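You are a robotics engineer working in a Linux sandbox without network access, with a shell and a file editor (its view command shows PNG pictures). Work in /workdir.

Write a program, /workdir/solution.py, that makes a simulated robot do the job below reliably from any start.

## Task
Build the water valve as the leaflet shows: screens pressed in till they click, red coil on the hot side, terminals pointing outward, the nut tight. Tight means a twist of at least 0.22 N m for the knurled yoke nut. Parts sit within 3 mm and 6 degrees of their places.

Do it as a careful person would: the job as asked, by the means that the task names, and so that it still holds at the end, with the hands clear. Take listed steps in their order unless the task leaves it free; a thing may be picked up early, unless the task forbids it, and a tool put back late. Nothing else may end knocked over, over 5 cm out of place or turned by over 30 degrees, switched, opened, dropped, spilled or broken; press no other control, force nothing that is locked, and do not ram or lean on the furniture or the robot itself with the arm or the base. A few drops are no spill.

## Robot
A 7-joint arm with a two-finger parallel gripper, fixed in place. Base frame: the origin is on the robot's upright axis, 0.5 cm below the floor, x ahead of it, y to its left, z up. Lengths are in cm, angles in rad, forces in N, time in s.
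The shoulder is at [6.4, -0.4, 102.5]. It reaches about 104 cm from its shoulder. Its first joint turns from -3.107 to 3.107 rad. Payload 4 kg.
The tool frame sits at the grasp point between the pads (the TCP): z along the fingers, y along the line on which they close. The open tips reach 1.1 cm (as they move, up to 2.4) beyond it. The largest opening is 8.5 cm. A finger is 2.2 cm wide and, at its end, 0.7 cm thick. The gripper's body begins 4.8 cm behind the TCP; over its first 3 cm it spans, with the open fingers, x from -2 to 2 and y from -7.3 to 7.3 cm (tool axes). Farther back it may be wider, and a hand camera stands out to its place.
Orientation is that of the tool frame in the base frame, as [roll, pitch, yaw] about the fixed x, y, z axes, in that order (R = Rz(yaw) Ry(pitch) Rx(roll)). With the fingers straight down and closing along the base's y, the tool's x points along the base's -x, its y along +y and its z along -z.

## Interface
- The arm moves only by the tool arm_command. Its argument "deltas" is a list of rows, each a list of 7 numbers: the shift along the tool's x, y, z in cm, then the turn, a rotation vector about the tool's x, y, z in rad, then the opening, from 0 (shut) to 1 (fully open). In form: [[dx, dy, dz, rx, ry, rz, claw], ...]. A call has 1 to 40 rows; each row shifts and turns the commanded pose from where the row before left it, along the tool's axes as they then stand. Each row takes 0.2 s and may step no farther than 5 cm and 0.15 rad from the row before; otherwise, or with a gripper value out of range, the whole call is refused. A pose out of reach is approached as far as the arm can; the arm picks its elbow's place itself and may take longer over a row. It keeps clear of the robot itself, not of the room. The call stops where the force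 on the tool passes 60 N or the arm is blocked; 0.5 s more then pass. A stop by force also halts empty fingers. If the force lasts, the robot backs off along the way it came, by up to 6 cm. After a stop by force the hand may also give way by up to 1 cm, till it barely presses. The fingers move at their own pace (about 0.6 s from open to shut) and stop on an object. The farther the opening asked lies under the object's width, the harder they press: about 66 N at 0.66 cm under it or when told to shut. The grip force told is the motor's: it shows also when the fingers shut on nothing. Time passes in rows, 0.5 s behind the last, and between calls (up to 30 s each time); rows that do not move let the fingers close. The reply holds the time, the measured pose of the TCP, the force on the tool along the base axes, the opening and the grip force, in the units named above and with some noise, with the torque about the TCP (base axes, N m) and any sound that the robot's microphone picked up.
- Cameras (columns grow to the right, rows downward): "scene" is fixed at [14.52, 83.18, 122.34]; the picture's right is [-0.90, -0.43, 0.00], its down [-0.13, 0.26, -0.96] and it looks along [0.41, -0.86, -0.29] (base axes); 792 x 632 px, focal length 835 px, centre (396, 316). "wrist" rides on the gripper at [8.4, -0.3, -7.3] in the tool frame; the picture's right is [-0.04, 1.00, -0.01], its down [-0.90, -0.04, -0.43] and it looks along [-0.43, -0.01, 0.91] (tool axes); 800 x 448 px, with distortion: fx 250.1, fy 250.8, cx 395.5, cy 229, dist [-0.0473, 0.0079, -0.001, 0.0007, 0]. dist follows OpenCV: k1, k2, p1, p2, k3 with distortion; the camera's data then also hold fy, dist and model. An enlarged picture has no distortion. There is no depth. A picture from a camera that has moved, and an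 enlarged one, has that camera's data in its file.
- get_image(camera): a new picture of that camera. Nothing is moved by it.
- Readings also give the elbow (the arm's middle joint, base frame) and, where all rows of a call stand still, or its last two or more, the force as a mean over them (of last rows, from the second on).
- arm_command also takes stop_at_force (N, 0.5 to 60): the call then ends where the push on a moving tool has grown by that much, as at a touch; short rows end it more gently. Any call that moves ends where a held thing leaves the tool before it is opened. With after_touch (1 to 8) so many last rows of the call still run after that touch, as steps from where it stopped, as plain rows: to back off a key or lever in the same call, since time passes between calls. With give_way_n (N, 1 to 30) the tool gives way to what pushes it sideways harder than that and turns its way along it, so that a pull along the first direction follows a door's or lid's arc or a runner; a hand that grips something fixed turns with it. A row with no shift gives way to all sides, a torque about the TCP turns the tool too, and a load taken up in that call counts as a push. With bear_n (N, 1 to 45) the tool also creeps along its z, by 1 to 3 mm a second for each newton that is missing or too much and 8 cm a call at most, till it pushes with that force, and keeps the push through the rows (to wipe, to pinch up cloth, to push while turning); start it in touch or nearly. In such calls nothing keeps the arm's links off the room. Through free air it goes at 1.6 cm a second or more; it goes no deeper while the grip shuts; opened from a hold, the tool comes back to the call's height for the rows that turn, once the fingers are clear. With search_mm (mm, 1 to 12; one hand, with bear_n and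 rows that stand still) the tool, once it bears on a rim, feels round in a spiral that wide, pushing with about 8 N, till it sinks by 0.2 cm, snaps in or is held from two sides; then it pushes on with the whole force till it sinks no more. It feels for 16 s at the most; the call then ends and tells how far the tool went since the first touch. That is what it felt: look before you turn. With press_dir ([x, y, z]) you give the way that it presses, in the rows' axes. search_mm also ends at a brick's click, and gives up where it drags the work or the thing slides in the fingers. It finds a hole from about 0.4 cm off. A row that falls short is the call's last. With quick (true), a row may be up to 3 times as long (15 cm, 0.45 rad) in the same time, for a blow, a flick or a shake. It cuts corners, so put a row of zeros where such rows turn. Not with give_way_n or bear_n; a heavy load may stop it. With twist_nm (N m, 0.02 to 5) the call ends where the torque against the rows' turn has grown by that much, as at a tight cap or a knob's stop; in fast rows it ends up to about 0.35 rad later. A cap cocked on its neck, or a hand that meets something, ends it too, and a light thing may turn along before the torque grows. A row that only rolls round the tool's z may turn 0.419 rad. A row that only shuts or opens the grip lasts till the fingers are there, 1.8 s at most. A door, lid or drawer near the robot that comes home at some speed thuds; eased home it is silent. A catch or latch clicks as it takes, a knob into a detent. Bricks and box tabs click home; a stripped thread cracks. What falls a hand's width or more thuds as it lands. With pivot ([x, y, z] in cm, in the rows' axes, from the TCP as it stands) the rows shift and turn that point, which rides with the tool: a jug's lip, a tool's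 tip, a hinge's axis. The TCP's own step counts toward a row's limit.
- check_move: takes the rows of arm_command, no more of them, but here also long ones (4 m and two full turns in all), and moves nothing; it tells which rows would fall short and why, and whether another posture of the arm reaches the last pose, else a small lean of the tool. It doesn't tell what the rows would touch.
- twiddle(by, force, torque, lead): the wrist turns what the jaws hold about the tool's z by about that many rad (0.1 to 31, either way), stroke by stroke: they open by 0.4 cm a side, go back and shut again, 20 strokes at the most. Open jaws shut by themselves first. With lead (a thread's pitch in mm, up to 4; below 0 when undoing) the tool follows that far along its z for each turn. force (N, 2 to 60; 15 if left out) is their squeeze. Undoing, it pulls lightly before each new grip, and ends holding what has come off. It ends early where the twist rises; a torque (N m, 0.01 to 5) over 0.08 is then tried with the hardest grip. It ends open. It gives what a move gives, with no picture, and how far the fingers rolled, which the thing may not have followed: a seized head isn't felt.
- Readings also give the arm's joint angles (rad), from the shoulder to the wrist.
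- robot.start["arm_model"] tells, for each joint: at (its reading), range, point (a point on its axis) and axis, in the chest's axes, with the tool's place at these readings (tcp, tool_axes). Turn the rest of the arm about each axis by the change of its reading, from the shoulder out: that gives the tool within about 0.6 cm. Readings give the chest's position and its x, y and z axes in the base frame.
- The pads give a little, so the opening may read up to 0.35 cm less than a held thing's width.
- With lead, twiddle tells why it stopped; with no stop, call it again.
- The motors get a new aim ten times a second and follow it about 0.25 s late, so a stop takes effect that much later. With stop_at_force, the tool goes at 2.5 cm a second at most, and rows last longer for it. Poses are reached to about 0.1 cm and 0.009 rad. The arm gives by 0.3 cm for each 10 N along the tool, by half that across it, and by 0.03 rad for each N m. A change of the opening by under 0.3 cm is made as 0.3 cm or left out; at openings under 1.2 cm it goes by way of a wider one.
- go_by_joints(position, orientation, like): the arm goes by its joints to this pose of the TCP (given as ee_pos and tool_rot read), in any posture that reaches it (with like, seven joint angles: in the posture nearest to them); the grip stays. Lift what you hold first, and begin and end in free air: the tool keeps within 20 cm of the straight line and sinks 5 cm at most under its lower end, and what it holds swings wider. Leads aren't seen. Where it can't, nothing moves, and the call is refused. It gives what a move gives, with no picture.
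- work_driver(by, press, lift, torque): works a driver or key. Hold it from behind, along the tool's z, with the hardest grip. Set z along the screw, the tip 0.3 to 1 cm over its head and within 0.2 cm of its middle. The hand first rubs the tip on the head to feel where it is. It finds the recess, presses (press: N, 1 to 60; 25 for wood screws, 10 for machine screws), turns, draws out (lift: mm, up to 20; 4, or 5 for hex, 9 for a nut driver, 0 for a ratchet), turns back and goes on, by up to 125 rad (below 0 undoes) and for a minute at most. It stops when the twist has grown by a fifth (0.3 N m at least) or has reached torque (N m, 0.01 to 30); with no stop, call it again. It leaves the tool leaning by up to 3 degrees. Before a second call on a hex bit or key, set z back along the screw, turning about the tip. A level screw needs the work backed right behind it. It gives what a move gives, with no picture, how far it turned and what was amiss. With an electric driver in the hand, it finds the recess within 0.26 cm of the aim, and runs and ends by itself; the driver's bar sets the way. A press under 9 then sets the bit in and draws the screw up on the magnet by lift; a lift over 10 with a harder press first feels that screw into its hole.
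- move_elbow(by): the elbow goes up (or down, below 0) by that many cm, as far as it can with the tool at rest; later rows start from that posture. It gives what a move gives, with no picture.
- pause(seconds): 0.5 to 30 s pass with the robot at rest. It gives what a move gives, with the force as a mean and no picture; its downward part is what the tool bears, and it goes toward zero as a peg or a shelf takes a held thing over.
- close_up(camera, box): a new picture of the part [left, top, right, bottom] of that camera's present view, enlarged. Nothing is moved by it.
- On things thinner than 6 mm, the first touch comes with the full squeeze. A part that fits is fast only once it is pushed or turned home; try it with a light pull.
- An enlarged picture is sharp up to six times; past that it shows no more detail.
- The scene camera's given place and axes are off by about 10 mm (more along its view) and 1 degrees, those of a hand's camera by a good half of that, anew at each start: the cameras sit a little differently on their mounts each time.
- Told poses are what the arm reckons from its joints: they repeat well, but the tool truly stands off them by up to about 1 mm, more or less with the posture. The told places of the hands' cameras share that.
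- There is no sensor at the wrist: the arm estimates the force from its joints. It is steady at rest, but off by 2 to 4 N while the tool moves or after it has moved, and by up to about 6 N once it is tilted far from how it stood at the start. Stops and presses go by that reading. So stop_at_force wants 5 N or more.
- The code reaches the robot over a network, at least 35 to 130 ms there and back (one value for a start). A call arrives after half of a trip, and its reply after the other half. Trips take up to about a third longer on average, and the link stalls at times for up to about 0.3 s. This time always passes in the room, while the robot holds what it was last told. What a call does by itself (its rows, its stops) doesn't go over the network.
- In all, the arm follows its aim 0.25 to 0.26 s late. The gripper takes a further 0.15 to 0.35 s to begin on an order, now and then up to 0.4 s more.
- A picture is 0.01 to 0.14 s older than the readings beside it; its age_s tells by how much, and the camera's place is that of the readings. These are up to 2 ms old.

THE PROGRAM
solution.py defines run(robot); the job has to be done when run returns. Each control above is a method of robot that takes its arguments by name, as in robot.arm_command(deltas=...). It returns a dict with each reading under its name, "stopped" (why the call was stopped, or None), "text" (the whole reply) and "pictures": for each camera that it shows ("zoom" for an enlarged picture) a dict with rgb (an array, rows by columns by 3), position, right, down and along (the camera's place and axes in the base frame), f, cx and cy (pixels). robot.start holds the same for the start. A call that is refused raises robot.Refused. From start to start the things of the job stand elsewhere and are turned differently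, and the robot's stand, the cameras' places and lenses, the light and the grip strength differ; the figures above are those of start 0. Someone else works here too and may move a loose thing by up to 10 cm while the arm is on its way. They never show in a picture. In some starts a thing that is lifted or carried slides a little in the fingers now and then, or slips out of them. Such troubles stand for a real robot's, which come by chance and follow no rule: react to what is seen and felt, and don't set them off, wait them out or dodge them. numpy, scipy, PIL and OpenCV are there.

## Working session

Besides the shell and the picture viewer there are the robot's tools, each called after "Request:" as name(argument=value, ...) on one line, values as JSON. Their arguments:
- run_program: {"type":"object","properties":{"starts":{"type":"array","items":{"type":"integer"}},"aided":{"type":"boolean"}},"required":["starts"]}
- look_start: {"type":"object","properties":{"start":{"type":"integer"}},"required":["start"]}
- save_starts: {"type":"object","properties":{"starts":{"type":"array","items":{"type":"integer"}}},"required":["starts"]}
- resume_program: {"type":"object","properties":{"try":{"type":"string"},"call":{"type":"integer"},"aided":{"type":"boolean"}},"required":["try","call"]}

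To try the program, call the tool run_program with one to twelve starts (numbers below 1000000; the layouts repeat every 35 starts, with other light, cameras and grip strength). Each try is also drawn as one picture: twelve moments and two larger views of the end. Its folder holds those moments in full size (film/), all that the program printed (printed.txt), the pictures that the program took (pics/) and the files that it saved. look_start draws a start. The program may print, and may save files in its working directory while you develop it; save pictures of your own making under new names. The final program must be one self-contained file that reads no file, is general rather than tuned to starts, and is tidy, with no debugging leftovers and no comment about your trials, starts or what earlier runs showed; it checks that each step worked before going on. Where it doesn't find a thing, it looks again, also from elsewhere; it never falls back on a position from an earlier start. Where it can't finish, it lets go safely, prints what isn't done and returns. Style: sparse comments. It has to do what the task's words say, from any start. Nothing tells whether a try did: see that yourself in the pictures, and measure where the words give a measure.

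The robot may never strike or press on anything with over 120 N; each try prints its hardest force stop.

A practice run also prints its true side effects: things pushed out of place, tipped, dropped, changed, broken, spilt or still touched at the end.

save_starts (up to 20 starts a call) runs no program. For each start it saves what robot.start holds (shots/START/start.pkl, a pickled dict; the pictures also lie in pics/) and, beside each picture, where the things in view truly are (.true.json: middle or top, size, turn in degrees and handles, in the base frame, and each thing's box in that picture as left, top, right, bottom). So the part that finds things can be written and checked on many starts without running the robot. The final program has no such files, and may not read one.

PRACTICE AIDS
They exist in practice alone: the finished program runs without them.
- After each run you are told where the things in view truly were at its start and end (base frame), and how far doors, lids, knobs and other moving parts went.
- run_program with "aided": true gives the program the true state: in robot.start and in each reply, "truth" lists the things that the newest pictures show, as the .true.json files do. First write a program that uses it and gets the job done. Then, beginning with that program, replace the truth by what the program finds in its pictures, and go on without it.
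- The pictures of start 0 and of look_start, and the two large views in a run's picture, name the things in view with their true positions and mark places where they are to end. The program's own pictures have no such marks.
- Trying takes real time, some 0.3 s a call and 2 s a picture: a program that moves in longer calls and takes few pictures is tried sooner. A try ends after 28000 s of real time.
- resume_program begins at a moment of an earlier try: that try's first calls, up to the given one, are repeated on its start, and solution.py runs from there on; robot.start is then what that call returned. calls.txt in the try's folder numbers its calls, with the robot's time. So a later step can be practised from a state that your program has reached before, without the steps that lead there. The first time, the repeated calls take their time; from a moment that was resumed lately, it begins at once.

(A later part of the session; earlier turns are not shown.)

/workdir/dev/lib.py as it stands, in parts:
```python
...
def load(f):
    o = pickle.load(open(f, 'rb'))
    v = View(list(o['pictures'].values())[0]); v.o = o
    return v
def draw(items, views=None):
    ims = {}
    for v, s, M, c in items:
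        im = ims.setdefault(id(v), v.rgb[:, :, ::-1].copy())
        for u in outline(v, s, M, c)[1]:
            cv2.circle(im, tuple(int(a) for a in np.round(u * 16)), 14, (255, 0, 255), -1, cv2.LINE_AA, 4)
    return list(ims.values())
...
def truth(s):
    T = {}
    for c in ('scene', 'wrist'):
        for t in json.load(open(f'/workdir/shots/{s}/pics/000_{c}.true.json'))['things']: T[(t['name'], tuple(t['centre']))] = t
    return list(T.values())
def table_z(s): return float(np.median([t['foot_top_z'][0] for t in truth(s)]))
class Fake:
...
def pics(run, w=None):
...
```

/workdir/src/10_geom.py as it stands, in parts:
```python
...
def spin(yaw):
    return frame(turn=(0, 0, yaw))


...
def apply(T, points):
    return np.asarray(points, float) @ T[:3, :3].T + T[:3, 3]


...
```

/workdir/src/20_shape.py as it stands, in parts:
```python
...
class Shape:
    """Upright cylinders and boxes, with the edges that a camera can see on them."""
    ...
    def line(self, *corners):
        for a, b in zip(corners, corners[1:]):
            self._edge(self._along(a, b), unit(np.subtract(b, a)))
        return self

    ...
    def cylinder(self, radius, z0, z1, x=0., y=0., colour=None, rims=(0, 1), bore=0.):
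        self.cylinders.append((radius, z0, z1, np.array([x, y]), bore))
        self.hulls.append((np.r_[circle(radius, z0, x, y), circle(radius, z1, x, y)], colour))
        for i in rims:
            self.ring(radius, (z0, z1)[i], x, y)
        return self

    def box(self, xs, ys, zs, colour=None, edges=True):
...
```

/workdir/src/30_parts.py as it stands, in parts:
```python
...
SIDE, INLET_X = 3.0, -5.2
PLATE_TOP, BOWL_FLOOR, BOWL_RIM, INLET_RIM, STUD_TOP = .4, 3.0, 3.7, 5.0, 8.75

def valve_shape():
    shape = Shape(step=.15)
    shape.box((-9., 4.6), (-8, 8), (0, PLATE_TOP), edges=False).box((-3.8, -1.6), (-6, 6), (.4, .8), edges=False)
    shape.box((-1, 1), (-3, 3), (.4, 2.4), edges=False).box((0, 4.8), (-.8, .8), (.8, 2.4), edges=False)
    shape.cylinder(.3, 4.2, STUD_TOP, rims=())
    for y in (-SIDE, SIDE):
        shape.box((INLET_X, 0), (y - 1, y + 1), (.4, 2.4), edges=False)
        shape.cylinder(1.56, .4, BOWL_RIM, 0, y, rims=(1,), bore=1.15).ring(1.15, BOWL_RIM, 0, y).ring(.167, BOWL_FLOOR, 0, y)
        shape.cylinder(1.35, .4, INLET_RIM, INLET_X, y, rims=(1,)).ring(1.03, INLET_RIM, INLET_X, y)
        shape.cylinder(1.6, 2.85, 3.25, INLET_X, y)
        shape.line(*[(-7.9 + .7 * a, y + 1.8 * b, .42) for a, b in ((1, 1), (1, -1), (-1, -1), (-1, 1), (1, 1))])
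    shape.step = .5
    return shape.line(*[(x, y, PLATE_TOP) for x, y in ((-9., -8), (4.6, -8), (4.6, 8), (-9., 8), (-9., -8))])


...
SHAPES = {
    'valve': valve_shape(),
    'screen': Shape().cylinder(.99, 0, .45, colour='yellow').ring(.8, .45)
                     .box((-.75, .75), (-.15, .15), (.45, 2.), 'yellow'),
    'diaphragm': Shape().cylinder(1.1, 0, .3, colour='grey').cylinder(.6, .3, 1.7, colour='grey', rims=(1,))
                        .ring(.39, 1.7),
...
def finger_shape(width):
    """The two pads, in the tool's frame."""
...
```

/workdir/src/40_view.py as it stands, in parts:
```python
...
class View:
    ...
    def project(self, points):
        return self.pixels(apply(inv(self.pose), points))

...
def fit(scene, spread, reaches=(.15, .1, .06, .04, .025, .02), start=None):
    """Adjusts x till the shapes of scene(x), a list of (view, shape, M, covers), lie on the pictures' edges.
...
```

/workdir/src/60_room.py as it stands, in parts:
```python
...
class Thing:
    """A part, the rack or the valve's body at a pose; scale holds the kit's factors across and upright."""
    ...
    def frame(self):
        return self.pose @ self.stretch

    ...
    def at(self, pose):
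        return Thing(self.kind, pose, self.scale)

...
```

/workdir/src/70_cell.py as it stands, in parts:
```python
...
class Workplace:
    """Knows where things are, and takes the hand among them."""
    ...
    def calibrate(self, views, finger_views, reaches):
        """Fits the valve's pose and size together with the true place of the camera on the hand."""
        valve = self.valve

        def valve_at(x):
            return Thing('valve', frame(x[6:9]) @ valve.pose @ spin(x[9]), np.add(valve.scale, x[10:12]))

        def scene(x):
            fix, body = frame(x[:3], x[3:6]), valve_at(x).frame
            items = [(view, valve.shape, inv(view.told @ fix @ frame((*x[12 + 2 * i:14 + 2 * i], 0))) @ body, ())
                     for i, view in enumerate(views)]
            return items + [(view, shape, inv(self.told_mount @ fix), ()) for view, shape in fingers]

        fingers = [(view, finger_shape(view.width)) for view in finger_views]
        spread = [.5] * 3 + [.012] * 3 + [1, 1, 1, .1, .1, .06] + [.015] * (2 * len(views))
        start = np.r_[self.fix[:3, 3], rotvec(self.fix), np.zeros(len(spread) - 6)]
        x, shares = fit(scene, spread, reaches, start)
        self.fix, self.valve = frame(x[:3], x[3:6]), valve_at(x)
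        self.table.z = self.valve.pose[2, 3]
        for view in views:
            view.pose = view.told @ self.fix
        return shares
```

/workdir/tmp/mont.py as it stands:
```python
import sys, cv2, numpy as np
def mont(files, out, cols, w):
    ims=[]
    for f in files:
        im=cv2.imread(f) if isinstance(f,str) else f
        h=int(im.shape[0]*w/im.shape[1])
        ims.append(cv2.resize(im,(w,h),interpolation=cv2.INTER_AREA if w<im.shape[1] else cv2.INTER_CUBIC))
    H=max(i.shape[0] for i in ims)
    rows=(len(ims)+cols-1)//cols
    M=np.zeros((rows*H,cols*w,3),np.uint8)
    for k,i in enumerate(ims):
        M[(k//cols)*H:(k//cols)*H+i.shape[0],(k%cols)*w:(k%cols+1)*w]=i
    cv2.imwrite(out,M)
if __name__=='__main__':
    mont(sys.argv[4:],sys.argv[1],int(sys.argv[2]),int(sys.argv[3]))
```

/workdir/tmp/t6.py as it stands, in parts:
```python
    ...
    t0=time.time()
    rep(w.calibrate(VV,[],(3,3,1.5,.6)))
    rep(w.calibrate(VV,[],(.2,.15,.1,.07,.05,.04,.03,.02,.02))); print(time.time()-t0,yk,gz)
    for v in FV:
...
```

View /workdir/tmp/m.jpg

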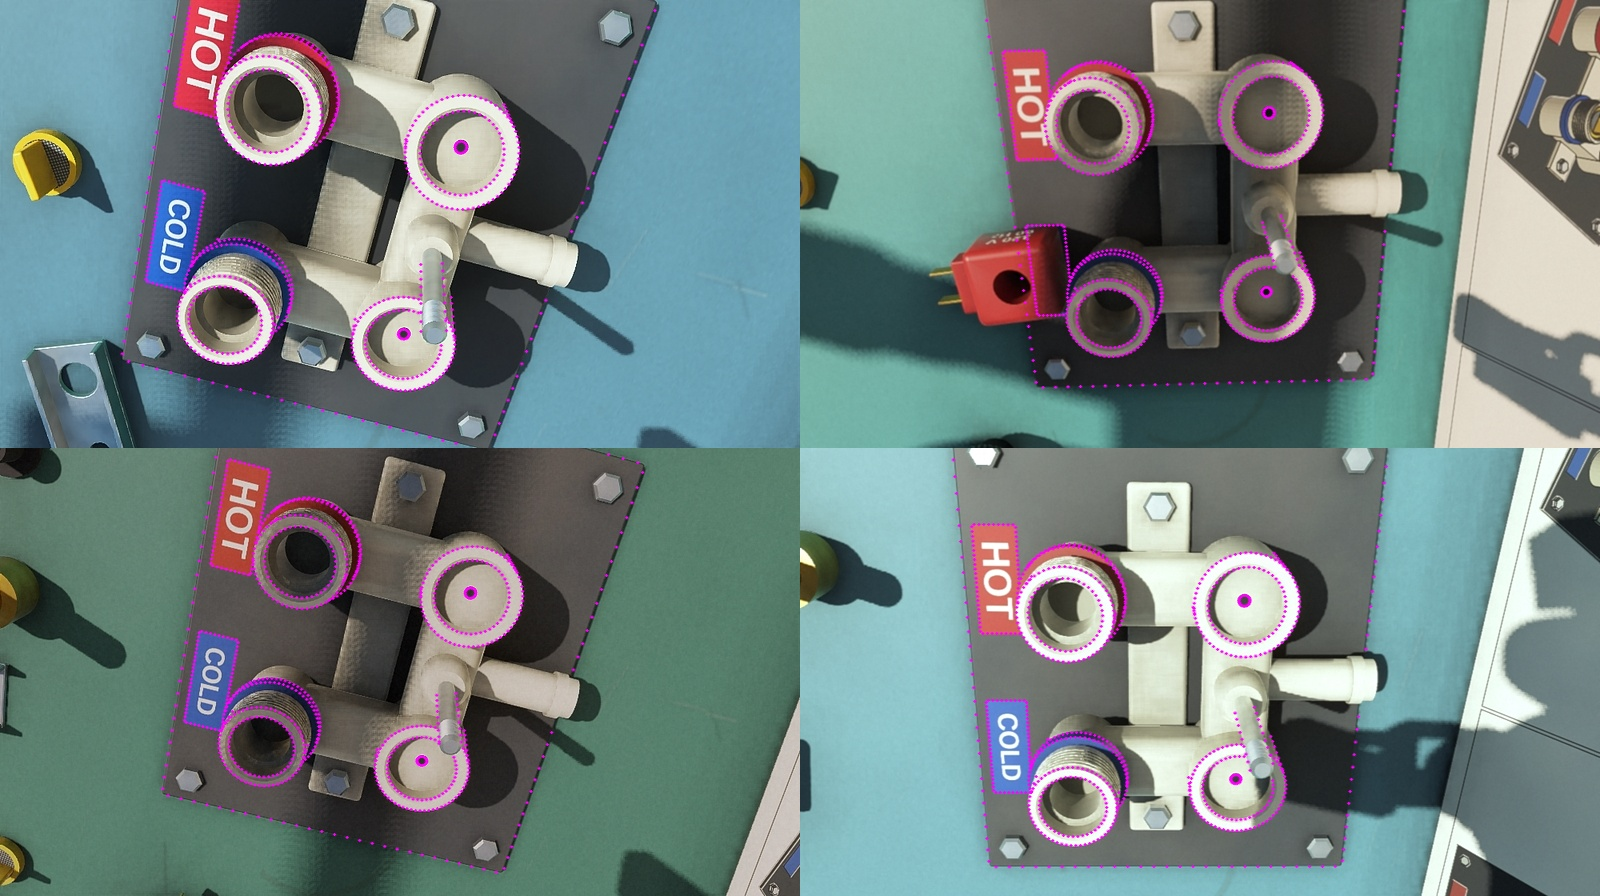

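```bash
cd /workdir && cat >> dev/lib.py <<'E'
NOM={'coil yoke':(8.8,2.6,1.1),'diaphragm':(2.2,2.2,1.7),'plunger':(.66,.66,2.8),'plunger guide':(2.2,2.2,5.5),'red coil':(4.5,2.8,2.6),'inlet screen':(1.98,1.98,2.),'knurled yoke nut':(2.8,2.8,2.5)}
def true_scale(s):
    lo=np.zeros(2); hi=np.ones(2)*9
    for t in truth(s):
        if t['name'] in NOM and t['tilt']<3:
            for k,j in ((0,0),(1,2)):
                lo[k]=max(lo[k],(t['size'][j]-.05)/NOM[t['name']][j]); hi[k]=min(hi[k],(t['size'][j]+.05)/NOM[t['name']][j])
    return (lo+hi)/2,(hi-lo)/2
def calibrated(s,n='008'):
    run=f'/workdir/runs/{n}_start{s}'; w=Workplace(Fake(run)); w.fix,pose,sc=pickle.load(open(run+'/cal.pkl','rb')); w.valve=Thing('valve',pose,sc); w.table.z=pose[2,3]
    return w,pics(run,w)
E
cat > tmp/t2.py <<'E'
exec(open('/workdir/dev/lib.py').read())
body=Shape()
for y in (-3,3):
    body.cylinder(1.5,.4,3.55,0,y).cylinder(1.3,.4,4.8,-5.2,y).box((-5,0),(y-1,y+1),(.4,2.4))
body.cylinder(.3,3,8.6).box((0,4.7),(-.8,.8),(.8,2.4)).box((-1,1),(-3,3),(.4,2.4))
F={}
def ring(r,z): return Shape().ring(r,z,0,0)
F['dot']=(ring(.167,3.1),0); F['bowl_in']=(ring(1.15,3.8),0); F['bowl_out']=(ring(1.55,3.8),0)
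F['in_in']=(ring(1.03,5.2),-5.2);F['in_out']=(ring(1.35,5.2),-5.2);F['band']=(Shape().cylinder(1.6,3.,3.4),-5.2)
plate=Shape(.25).box((-6.8,6.8),(-8,8),(0,.4))
label=Shape().line((-.7,-1.8,.4),(.7,-1.8,.4),(.7,1.8,.4),(-.7,1.8,.4),(-.7,-1.8,.4))
stud=Shape().cylinder(.3,4.2,9.1,rims=(1,))
F['label']=(label,-7.9)
names=list(F)+['plate','stud']; X=[]
for s in (2,8,12,20,27):
    w,V=calibrated(s); FV=[(v,finger_shape(v.width)) for v in V if v.tag=='finger']; V=[v for v in V if v.tag=='valve']; sc,e=true_scale(s)
    def scene(x):
        T=frame(x[6:9])@w.valve.pose@spin(x[9])@np.diag([sc[0],sc[0],sc[1],1]); out=[]
        fix=w.fix@frame(x[:3],x[3:6])
        Ls=[]
        for j,n in enumerate(names):
            q=x[12+5*j:17+5*j]
            S=np.diag([1+q[3],1+q[3]+q[4],1,1])
            if n in F:
                for s in (-1,1): Ls.append((F[n][0],frame((F[n][1]+q[0],s*(3+q[1]),q[2]))@S,n))
            else: Ls.append((plate if n=='plate' else stud,frame(q[:3]+((-2.2,0,0) if n=='plate' else 0))@S,n))
        for i,v in enumerate(V):
            e=x[12+5*len(names)+3*i:][:3]
            M=inv(v.told@fix@frame(e))@T
            for sh,L,n in Ls: out.append((v,sh,M@L,[] if n in('dot','stud') else [(body,M)]))
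        return out+[(v,sh,inv(w.told_mount@fix),()) for v,sh in FV]
    sp=[.5]*3+[.02]*3+[.3,.3,.3,.02,0,0]
    for n in names: sp+={'dot':[0,.1,.2,.2,0],'plate':[.1,.1,0,.02,.02],'label':[.1,.1,.2,.05,.05],'stud':[.1,.1,.3,.2,0]}.get(n,[.1,.1,.2,.05,0])
    sp+=[.02]*(3*len(V))
    x,sh=fit(scene,sp,(.12,.1,.08,.06,.04,.03,.02,.02))
    print(s,sc,e,x[:3],w.table.z+x[8]-table_z(s),np.abs(x[12+5*len(names):]).max()); X.append(x[12:12+5*len(names)].reshape(-1,5))
X=np.array(X)
for j,n in enumerate(names): print(n,X[:,j].mean(0),X[:,j].std(0),X[:,j,2])
E
python3 tmp/t2.py
```

```text
2 [0.907 1.   ] [0.004 0.009] [-0.026 -0.043  0.117] -0.11648585006604151 0.016724942656803264
8 [1.059 0.987] [0.003 0.004] [-0.027 -0.034  0.096] 0.012074365415941202 0.0240664125656138
12 [0.98  0.891] [0.002 0.009] [-0.001  0.064  0.076] -0.12522762709697588 0.01168693939595428
20 [1.    0.963] [0.006 0.008] [0.017 0.057 0.017] -0.06318272698409544 0.014170970805662573
27 [1.065 0.987] [0.003 0.004] [-0.057  0.072 -0.071] -0.13645379538336044 0.020340006909616452
dot [ 0.    -0.    -0.023  0.061  0.   ] [0.    0.003 0.021 0.034 0.   ] [-0.026 -0.061 -0.007 -0.021 -0.002]
bowl_in [ 0.002 -0.001 -0.043 -0.004  0.   ] [0.003 0.003 0.025 0.003 0.   ] [-0.036 -0.091 -0.022 -0.041 -0.026]
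bowl_out [0.005 0.    0.078 0.007 0.   ] [0.002 0.003 0.019 0.003 0.   ] [0.074 0.043 0.092 0.083 0.098]
in_in [ 0.003 -0.001 -0.017 -0.008  0.   ] [0.005 0.004 0.029 0.004 0.   ] [-0.014 -0.072 -0.007 -0.003  0.013]
in_out [-0.004  0.001  0.027 -0.001  0.   ] [0.009 0.002 0.07  0.011 0.   ] [ 0.086  0.002 -0.065 -0.015  0.126]
band [-0.009  0.002 -0.05   0.001  0.   ] [0.007 0.004 0.03  0.002 0.   ] [-0.035 -0.108 -0.041 -0.047 -0.02 ]
label [-0.004  0.     0.102  0.014 -0.008] [0.008 0.003 0.027 0.003 0.002] [0.105 0.064 0.135 0.082 0.126]
plate [-0.019  0.004  0.    -0.002  0.002] [0.008 0.003 0.    0.002 0.002] [0. 0. 0. 0. 0.]
stud [-0.    -0.002 -0.208 -0.031  0.   ] [0.006 0.004 0.034 0.011 0.   ] [-0.221 -0.262 -0.213 -0.169 -0.172]
```

```bash
cd /workdir && python3 - <<'E'
p='src/30_parts.py'; s=open(p).read()
s=s.replace(".4, 3.0, 3.7, 5.0, 8.75",".4, 3.1, 3.9, 5.3, 9.")
s=s.replace("bore=1.15).ring(1.15, BOWL_RIM, 0, y).ring(.167, BOWL_FLOOR, 0, y)","bore=1.2)\n        shape.ring(1.145, BOWL_RIM - .13, 0, y).ring(.177, BOWL_FLOOR, 0, y)")
s=s.replace("shape.cylinder(1.35, .4, INLET_RIM, INLET_X, y, rims=(1,)).ring(1.03, INLET_RIM, INLET_X, y)","shape.cylinder(1.35, .4, INLET_RIM - .03, INLET_X, y, rims=(1,), bore=1.1).ring(1.022, INLET_RIM - .1, INLET_X, y)")
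s=s.replace("2.85, 3.25","2.97, 3.37").replace("y + 1.8 * b, .42)","y + 1.8 * b, .5)")
s=s.replace("""    shape.box((-9., 4.6), (-8, 8), (0, PLATE_TOP), edges=False).box((-3.8""","""    shape.box((-3.8""")
s=s.replace("""    return shape.line(*[(x, y, PLATE_TOP) for x, y in ((-9., -8), (4.6, -8), (4.6, 8), (-9., 8), (-9., -8))])""","""    return shape.box((-9, 4.6), (-8, 8), (0, PLATE_TOP))""")
open(p,'w').write(s)
p='src/70_cell.py'; s=open(p).read()
s=s.replace("spread = [.5] * 3 +","spread = [.5, .5, 1.] +")
open(p,'w').write(s)
E
sed -i 's/rep(w.calibrate(VV,\[\],(.2,.15,.1,.07,.05,.04,.03,.02,.02)))/w.calibrate(VV,[],(.2,.15,.1,.07,.05)); rep(w.calibrate(VV,FV,(.12,.1,.07,.05,.04,.03,.02,.02)))/; s/rep(w.calibrate(VV,\[\],(3,3,1.5,.6)))/w.calibrate(VV,[],(3,3,1.5,.6))/' tmp/t6.py; python3 tmp/t6.py
cat > tmp/t8.py <<'E'
exec(open('/workdir/dev/lib.py').read())
K={'plunger guide':'guide','coil yoke':'yoke','inlet screen':'screen','knurled yoke nut':'nut'}
out=[]
for s in map(int,sys.argv[1].split(',')):
    w,V=calibrated(s)
    for name in sys.argv[2].split(','):
        VV=[v for v in V if K.get(v.tag,v.tag)==name]; t=VV[0].aim
        P=frame((*t['centre'][:2],t['foot_top_z'][0]))@spin(np.radians(t['yaw']))
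        if 'coil' in name: P=P@frame((-.85*w.valve.scale[0],0,0))
        th=Thing(name,P,w.valve.scale)
        sc=lambda x:[(v,th.shape,inv(v.pose)@frame(x[:3])@th.pose@spin(x[3])@th.stretch,()) for v in VV]
        x,sh=fit(sc,[.3,.3,.3,.05],(.4,.15,.1,.06,.04,.03,.02)); print(s,name,x,sh)
        for v,im in list(zip(VV,draw(sc(x))))[::2]:
            c=v.project(th.middle+x[:3]); r=int(np.ptp(v.project(apply(th.frame,th.shape.corners)),axis=0).max()*.62)
            for I in (v.rgb[:,:,::-1].copy(),im):
                out.append(cv2.getRectSubPix((255*(I/255)**.7).astype(np.uint8),(2*r,2*r),tuple(map(float,c))))
mont(out,'tmp/m.jpg',4,400)
E
python3 tmp/t8.py 27 diaphragm,screen,guide,nut
```

```text
2 [0.038 0.491 0.57 ] [-5.494  3.898  2.925] [67.588 14.569 -0.111] -0.007 [0.999 0.995] [0.95 0.93 0.92 0.9  0.91 0.92 0.97 0.96]
7.990894556045532 0.9090909090909091 1.0
   finger 4.52 [ 0.     0.    -0.015] [ 0.007  0.001 -0.02 ] [0.965]
   finger 1.52 [ 0.     0.001 -0.004] [ 0.024  0.003 -0.039] [0.987]
8 [-0.225  0.62   0.807] [ 3.528 -1.879 -4.314] [64.57  -2.555  0.034] -0.079 [1.001 0.995] [0.86 0.86 0.88 0.88 0.89 0.89 0.99 0.99]
12.73847484588623 1.0568181818181819 0.9818181818181819
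   finger 4.52 [0.    0.001 0.004] [0.003 0.001 0.001] [0.985]
   finger 1.53 [ 0.     0.001 -0.004] [-0.002  0.001 -0.001] [0.991]
12 [0.183 0.38  1.76 ] [ 0.311  2.937 -5.781] [66.864 14.51  -0.088] 0.05 [1.001 0.985] [0.95 0.93 0.94 0.92 0.93 0.93 0.99 0.99]
11.74135446548462 0.9772727272727272 0.890909090909091
   finger 4.51 [ 0.    -0.001  0.004] [ 0.002 -0.001  0.002] [0.995]
   finger 1.51 [ 0.    -0.003 -0.004] [ 0.042 -0.    -0.056] [0.993]
20 [0.448 0.307 0.585] [2.343 1.905 4.966] [63.428  3.465 -0.097] -0.032 [1.002 1.003] [0.91 0.85 0.9  0.9  0.9  0.88 0.99 0.99]
10.49980616569519 1.0 0.9636363636363636
   finger 4.52 [0.    0.    0.004] [0.003 0.    0.   ] [0.994]
   finger 1.52 [ 0.    -0.001 -0.003] [ 0.036 -0.002 -0.052] [0.992]
27 [-0.321  0.474 -0.335] [-5.316  3.42  -5.376] [62.942 10.944 -0.137] 0.091 [0.999 1.002] [0.96 0.89 0.89 0.91 0.93 0.93 0.94 0.99]
11.058445453643799 1.0681818181818181 0.9818181818181819
   finger 4.53 [0.    0.003 0.029] [-0.004  0.003  0.03 ] [0.993]
   finger 1.52 [0.    0.004 0.015] [ 0.035  0.003 -0.034] [0.991]
27 diaphragm [-0.059 -0.009 -0.019  0.   ] [0.744 0.859 0.779]
27 screen [-0.02   0.123  0.1    0.005] [0.829 0.802 0.927]
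27 guide [-0.117  0.068 -0.084  0.   ] [0.81  0.806 0.765]
27 nut [-0.045  0.066 -0.084  0.   ] [0.535 0.579 0.435]
```

View /workdir/tmp/m.jpg

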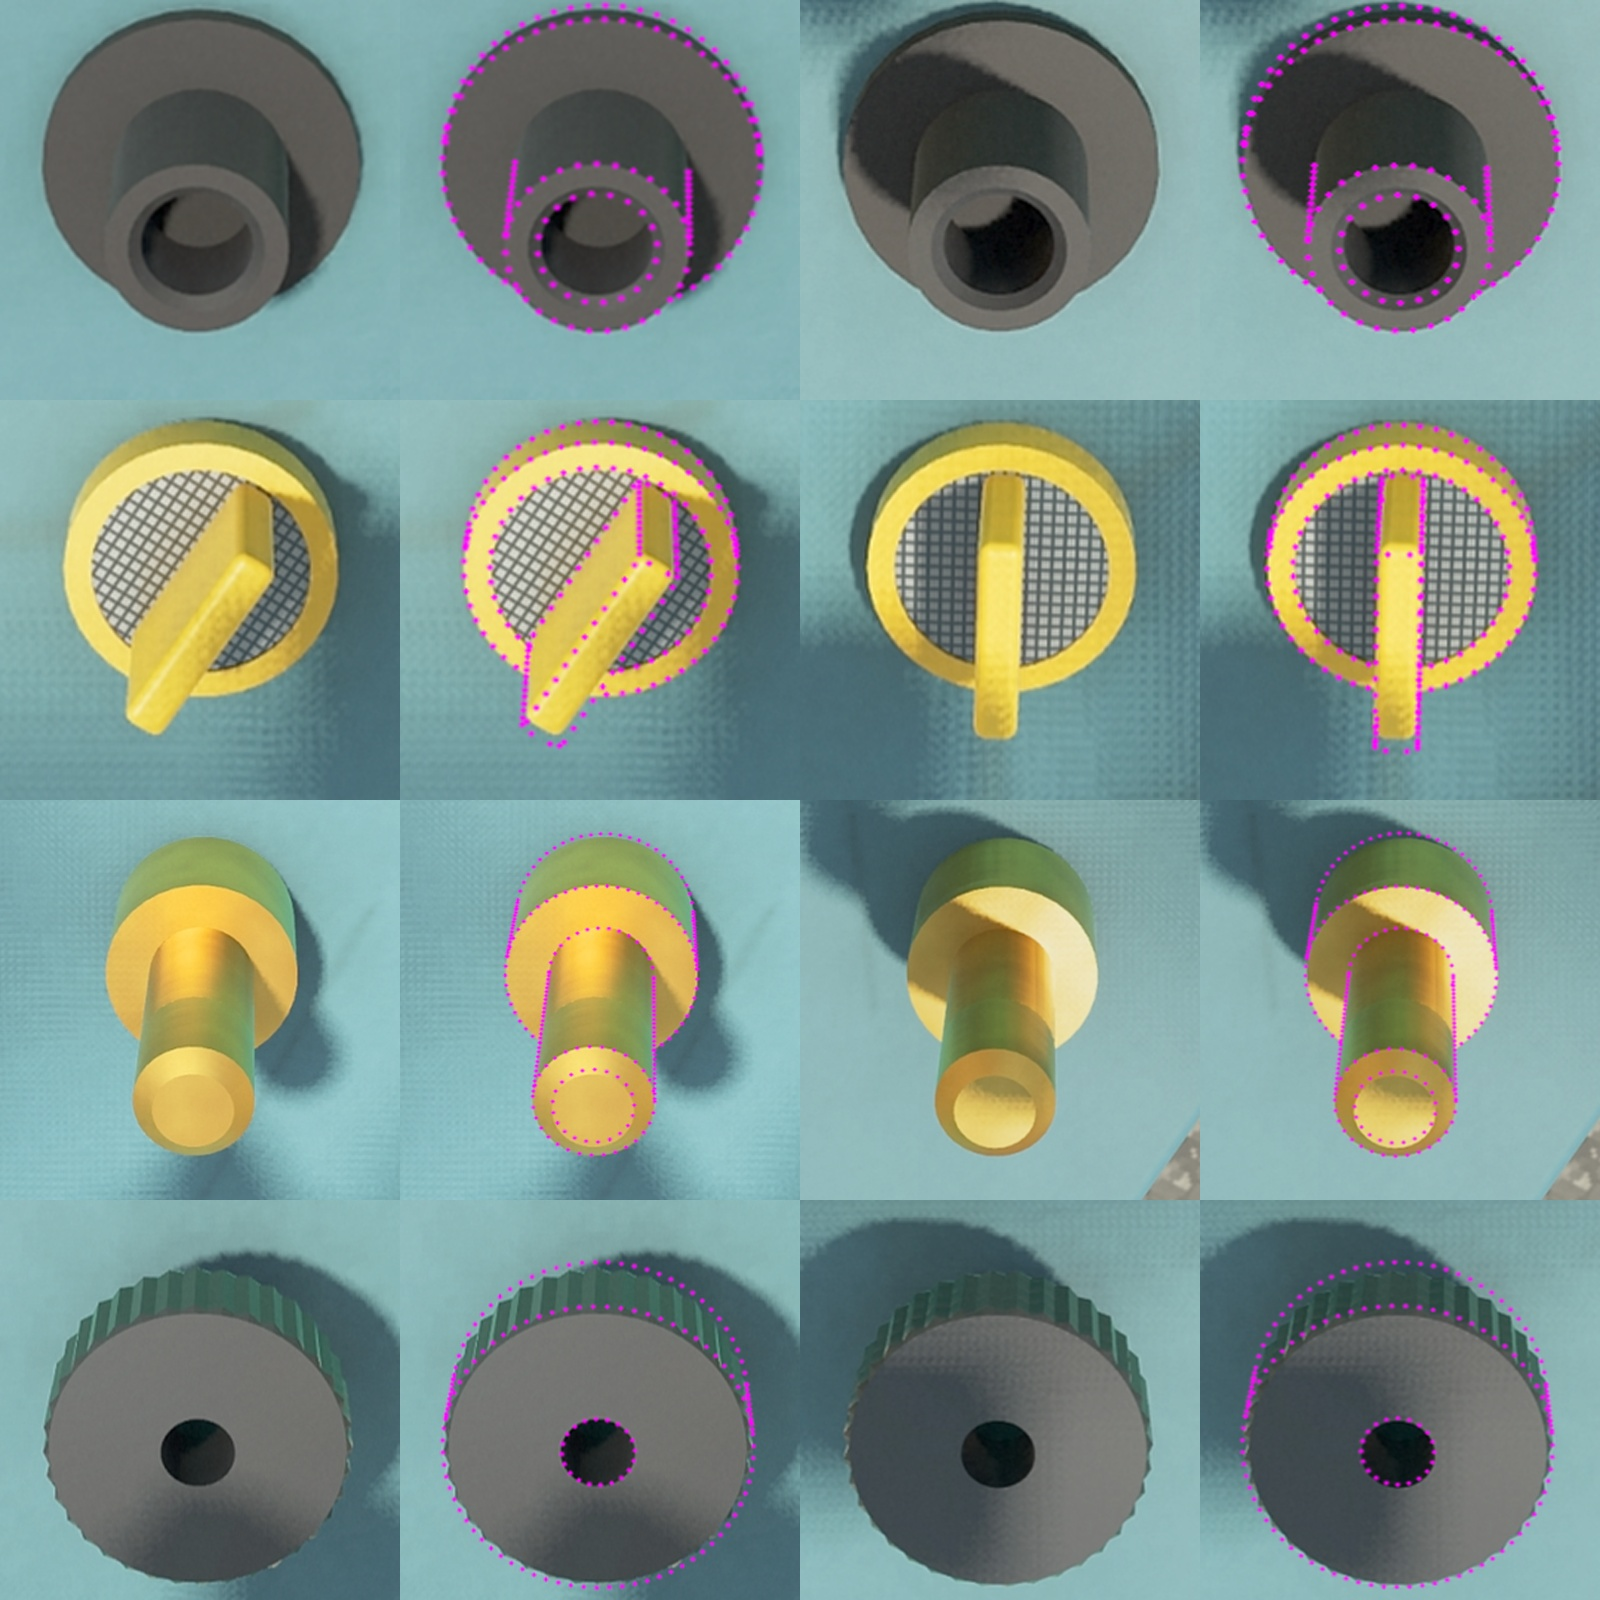

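```bash
cd /workdir && cat > tmp/t9.py <<'E'
exec(open('/workdir/dev/lib.py').read())
K={'plunger guide':'guide','coil yoke':'yoke','inlet screen':'screen','knurled yoke nut':'nut'}
def R(r,z,xs=(0,)): return ('ring',r,z,xs)
def C(r,z0,z1): return ('side',r,z0,z1)
def B(x,y,z): return ('box',x,y,z)
FE={'diaphragm':[R(1.07,0),R(1.1,.3),R(.6,1.7),R(.45,1.7),R(.37,1.58),C(.6,.4,1.6)],
 'screen':[R(.97,0),R(.99,.6),R(.8,.6),B((-.72,.72),(-.14,.14),(.6,2.))],
 'guide':[R(1.07,0),R(1.1,1.9),C(1.1,.2,1.8),C(.6,2.,5.2),R(.6,5.3),R(.4,5.5)],
 'nut':[R(1.36,1.4),R(1.32,2.5),R(.33,2.5),C(1.4,1.4,2.4)],
 'plunger':[R(.33,2.7),R(.24,2.8),C(.33,1.1,2.6)],
 'red coil':[B((-1.36,1.36),(-1.36,1.36),(0.04,2.56)),R(.66,2.6),B((1.4,2.),(-.9,.9),(.7,1.9)),B((2.1,3.1),(.51,.59),(1,1.6))],
 'yoke':[B((-4.4,4.4),(1.14,1.3),(0,1.1)),B((-4.4,4.4),(-1.3,-1.14),(0,1.1)),R(.7,.2,(-3,3)),R(.38,.2)]}
FE['blue coil']=FE['red coil']
CO={'diaphragm':Shape().cylinder(1.07,.02,.25).cylinder(.58,.3,1.65,bore=.47),'screen':Shape().cylinder(.96,0.02,.5).box((-.68,.68),(-.11,.11),(.5,1.9)),
 'guide':Shape().cylinder(1.06,0.02,1.8).cylinder(.58,1.8,5.2),'nut':Shape().cylinder(1.33,1.45,2.4),'plunger':Shape().cylinder(.3,0,2.6),
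 'red coil':Shape().box((-1.3,1.3),(-1.3,1.3),(.1,2.5)).box((1.4,1.9),(-.85,.85),(.8,1.8)),'yoke':SHAPES['yoke']}
CO['blue coil']=CO['red coil']
D=[calibrated(s) for s in (2,8,12,20,27)]
out=[]
for name in sys.argv[1].split(','):
    fe=FE[name]; obs=[]
    for w,V in D:
        VV=[v for v in V if K.get(v.tag,v.tag)==name]; t=VV[0].aim
        P=frame((*t['centre'][:2],t['foot_top_z'][0]-.08))@spin(np.radians(t['yaw']))
        if 'coil' in name: P=P@frame((-.85*w.valve.scale[0],0,0))
        th=Thing(name,P,w.valve.scale)
        x,sh=fit(lambda x:[(v,th.shape,inv(v.pose)@frame(x[:3])@th.pose@spin(x[3])@th.stretch,()) for v in VV],[.3,.3,.0,.05],(.4,.15,.1,.06))
        obs.append((th.at(frame(x[:3])@th.pose@spin(x[3])),VV))
    SH=[]; sp=[]
    for f in fe:
        if f[0]=='ring': SH.append(Shape(.08).ring(f[1],0)); sp+=[.05,0,0,0,0,.1]
        elif f[0]=='side': SH.append(Shape(.08).cylinder(*f[1:],rims=())); sp+=[.05,0,0,0,0,0]
        else: SH.append(Shape(.1).box(*[np.array(a)-np.mean(a) for a in f[1:]])); sp+=[.1]*3+[.1*(abs(sum(a))>0) for a in f[1:]]
    def Ls(x):
        o=[]
        for j,(f,sh) in enumerate(zip(fe,SH)):
            q=x[6*j:6*j+6]
            if f[0]=='ring': o+=[(sh,frame((xx,0,f[2]+q[5]))@np.diag([1+q[0]/f[1]]*2+[1,1])) for xx in f[3]]
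            elif f[0]=='side': o.append((sh,np.diag([1+q[0]/f[1]]*2+[1,1])))
            else: o.append((sh,frame(np.mean(f[1:],1)+q[3:])@np.diag([*(1+2*q[:3]/np.ptp(f[1:],axis=1)),1])))
        return o
    n=len(sp); sp+=[.1,.1,.03,.03]*len(obs)
    def scene(x):
        o=[]; L=Ls(x)
        for i,(th,VV) in enumerate(obs):
            e=x[n+4*i:][:4]
            for v in VV:
                M=inv(v.pose)@frame(e[:3])@th.pose@spin(e[3])@th.stretch
                o+=[(v,sh,M@l,[(CO[name],M)]) for sh,l in L]
        return o
    x,sh=fit(scene,sp,(.1,.08,.06,.05,.04,.03,.02,.02)); print(name,x[n:].reshape(-1,4)[:,2],sh.reshape(15,-1).mean(0))
    for j,f in enumerate(fe):
        q=x[6*j:6*j+6]
        if f[0]=='box': print('  box',(np.array(f[1:])+q[3:,None]+q[:3,None]*(-1,1)).ravel())
        else: print('  ',f[0],round(f[1]+q[0],3),round(f[2]+q[5],3))
    out+=draw(scene(x))[12:14]
mont(out[-6:],'tmp/m.jpg',2,800)
E
python3 tmp/t9.py "diaphragm,screen,guide,nut,blue coil,plunger,red coil,yoke"
```

```text
diaphragm [-0.052  0.024  0.012  0.082 -0.021] [0.783 0.781 0.837 0.899 0.907 0.829]
   ring 1.123 0.268
   ring 1.123 0.273
   ring 0.6 1.779
   ring 0.36 1.708
   ring 0.359 1.707
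   side 0.599 0.4
screen [-0.033  0.019  0.027  0.039 -0.019] [0.805 0.869 0.877 0.786]
   ring 0.996 0.17
   ring 0.995 0.667
   ring 0.788 0.666
  box [-0.724  0.724 -0.146  0.146  0.583  2.035]
guide [-0.023  0.035  0.017 -0.004  0.014] [0.885 0.92  0.821 0.835 0.942 0.856]
   ring 1.099 0.153
   ring 1.103 1.975
   side 1.096 0.2
   side 0.597 2.0
   ring 0.598 5.379
   ring 0.402 5.594
nut [ 0.001  0.031  0.012  0.026 -0.039] [0.738 0.868 0.914 0.844]
   ring 1.384 1.563
   ring 1.342 2.578
   ring 0.327 2.577
   side 1.394 1.4
blue coil [-0.016  0.041  0.014 -0.007  0.014] [0.506 0.879 0.656 0.685]
  box [-1.415  1.415 -1.331  1.331  0.075  2.6  ]
   ring 0.643 2.695
  box [ 1.512  2.081 -0.985  0.985  0.994  2.046]
  box [2.083 2.993 0.555 0.555 1.106 1.728]
plunger [-0.013  0.004  0.003  0.031 -0.006] [0.83  0.826 0.872]
   ring 0.328 2.781
   ring 0.267 2.916
   side 0.332 1.1
red coil [-0.004  0.043  0.014  0.017 -0.019] [0.498 0.865 0.71  0.705]
  box [-1.41   1.41  -1.326  1.326  0.057  2.61 ]
   ring 0.643 2.694
  box [ 1.492  2.088 -0.977  0.977  0.988  2.031]
  box [2.096 2.99  0.503 0.577 1.192 1.806]
yoke [-0.027  0.048  0.019  0.009 -0.019] [0.94  0.92  0.938 0.973 0.953]
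  box [-4.375  4.375  1.107  1.299  0.162  1.136]
  box [-4.381  4.381 -1.288 -1.116  0.085  1.108]
   ring 0.685 0.272
   ring 0.374 0.278
```

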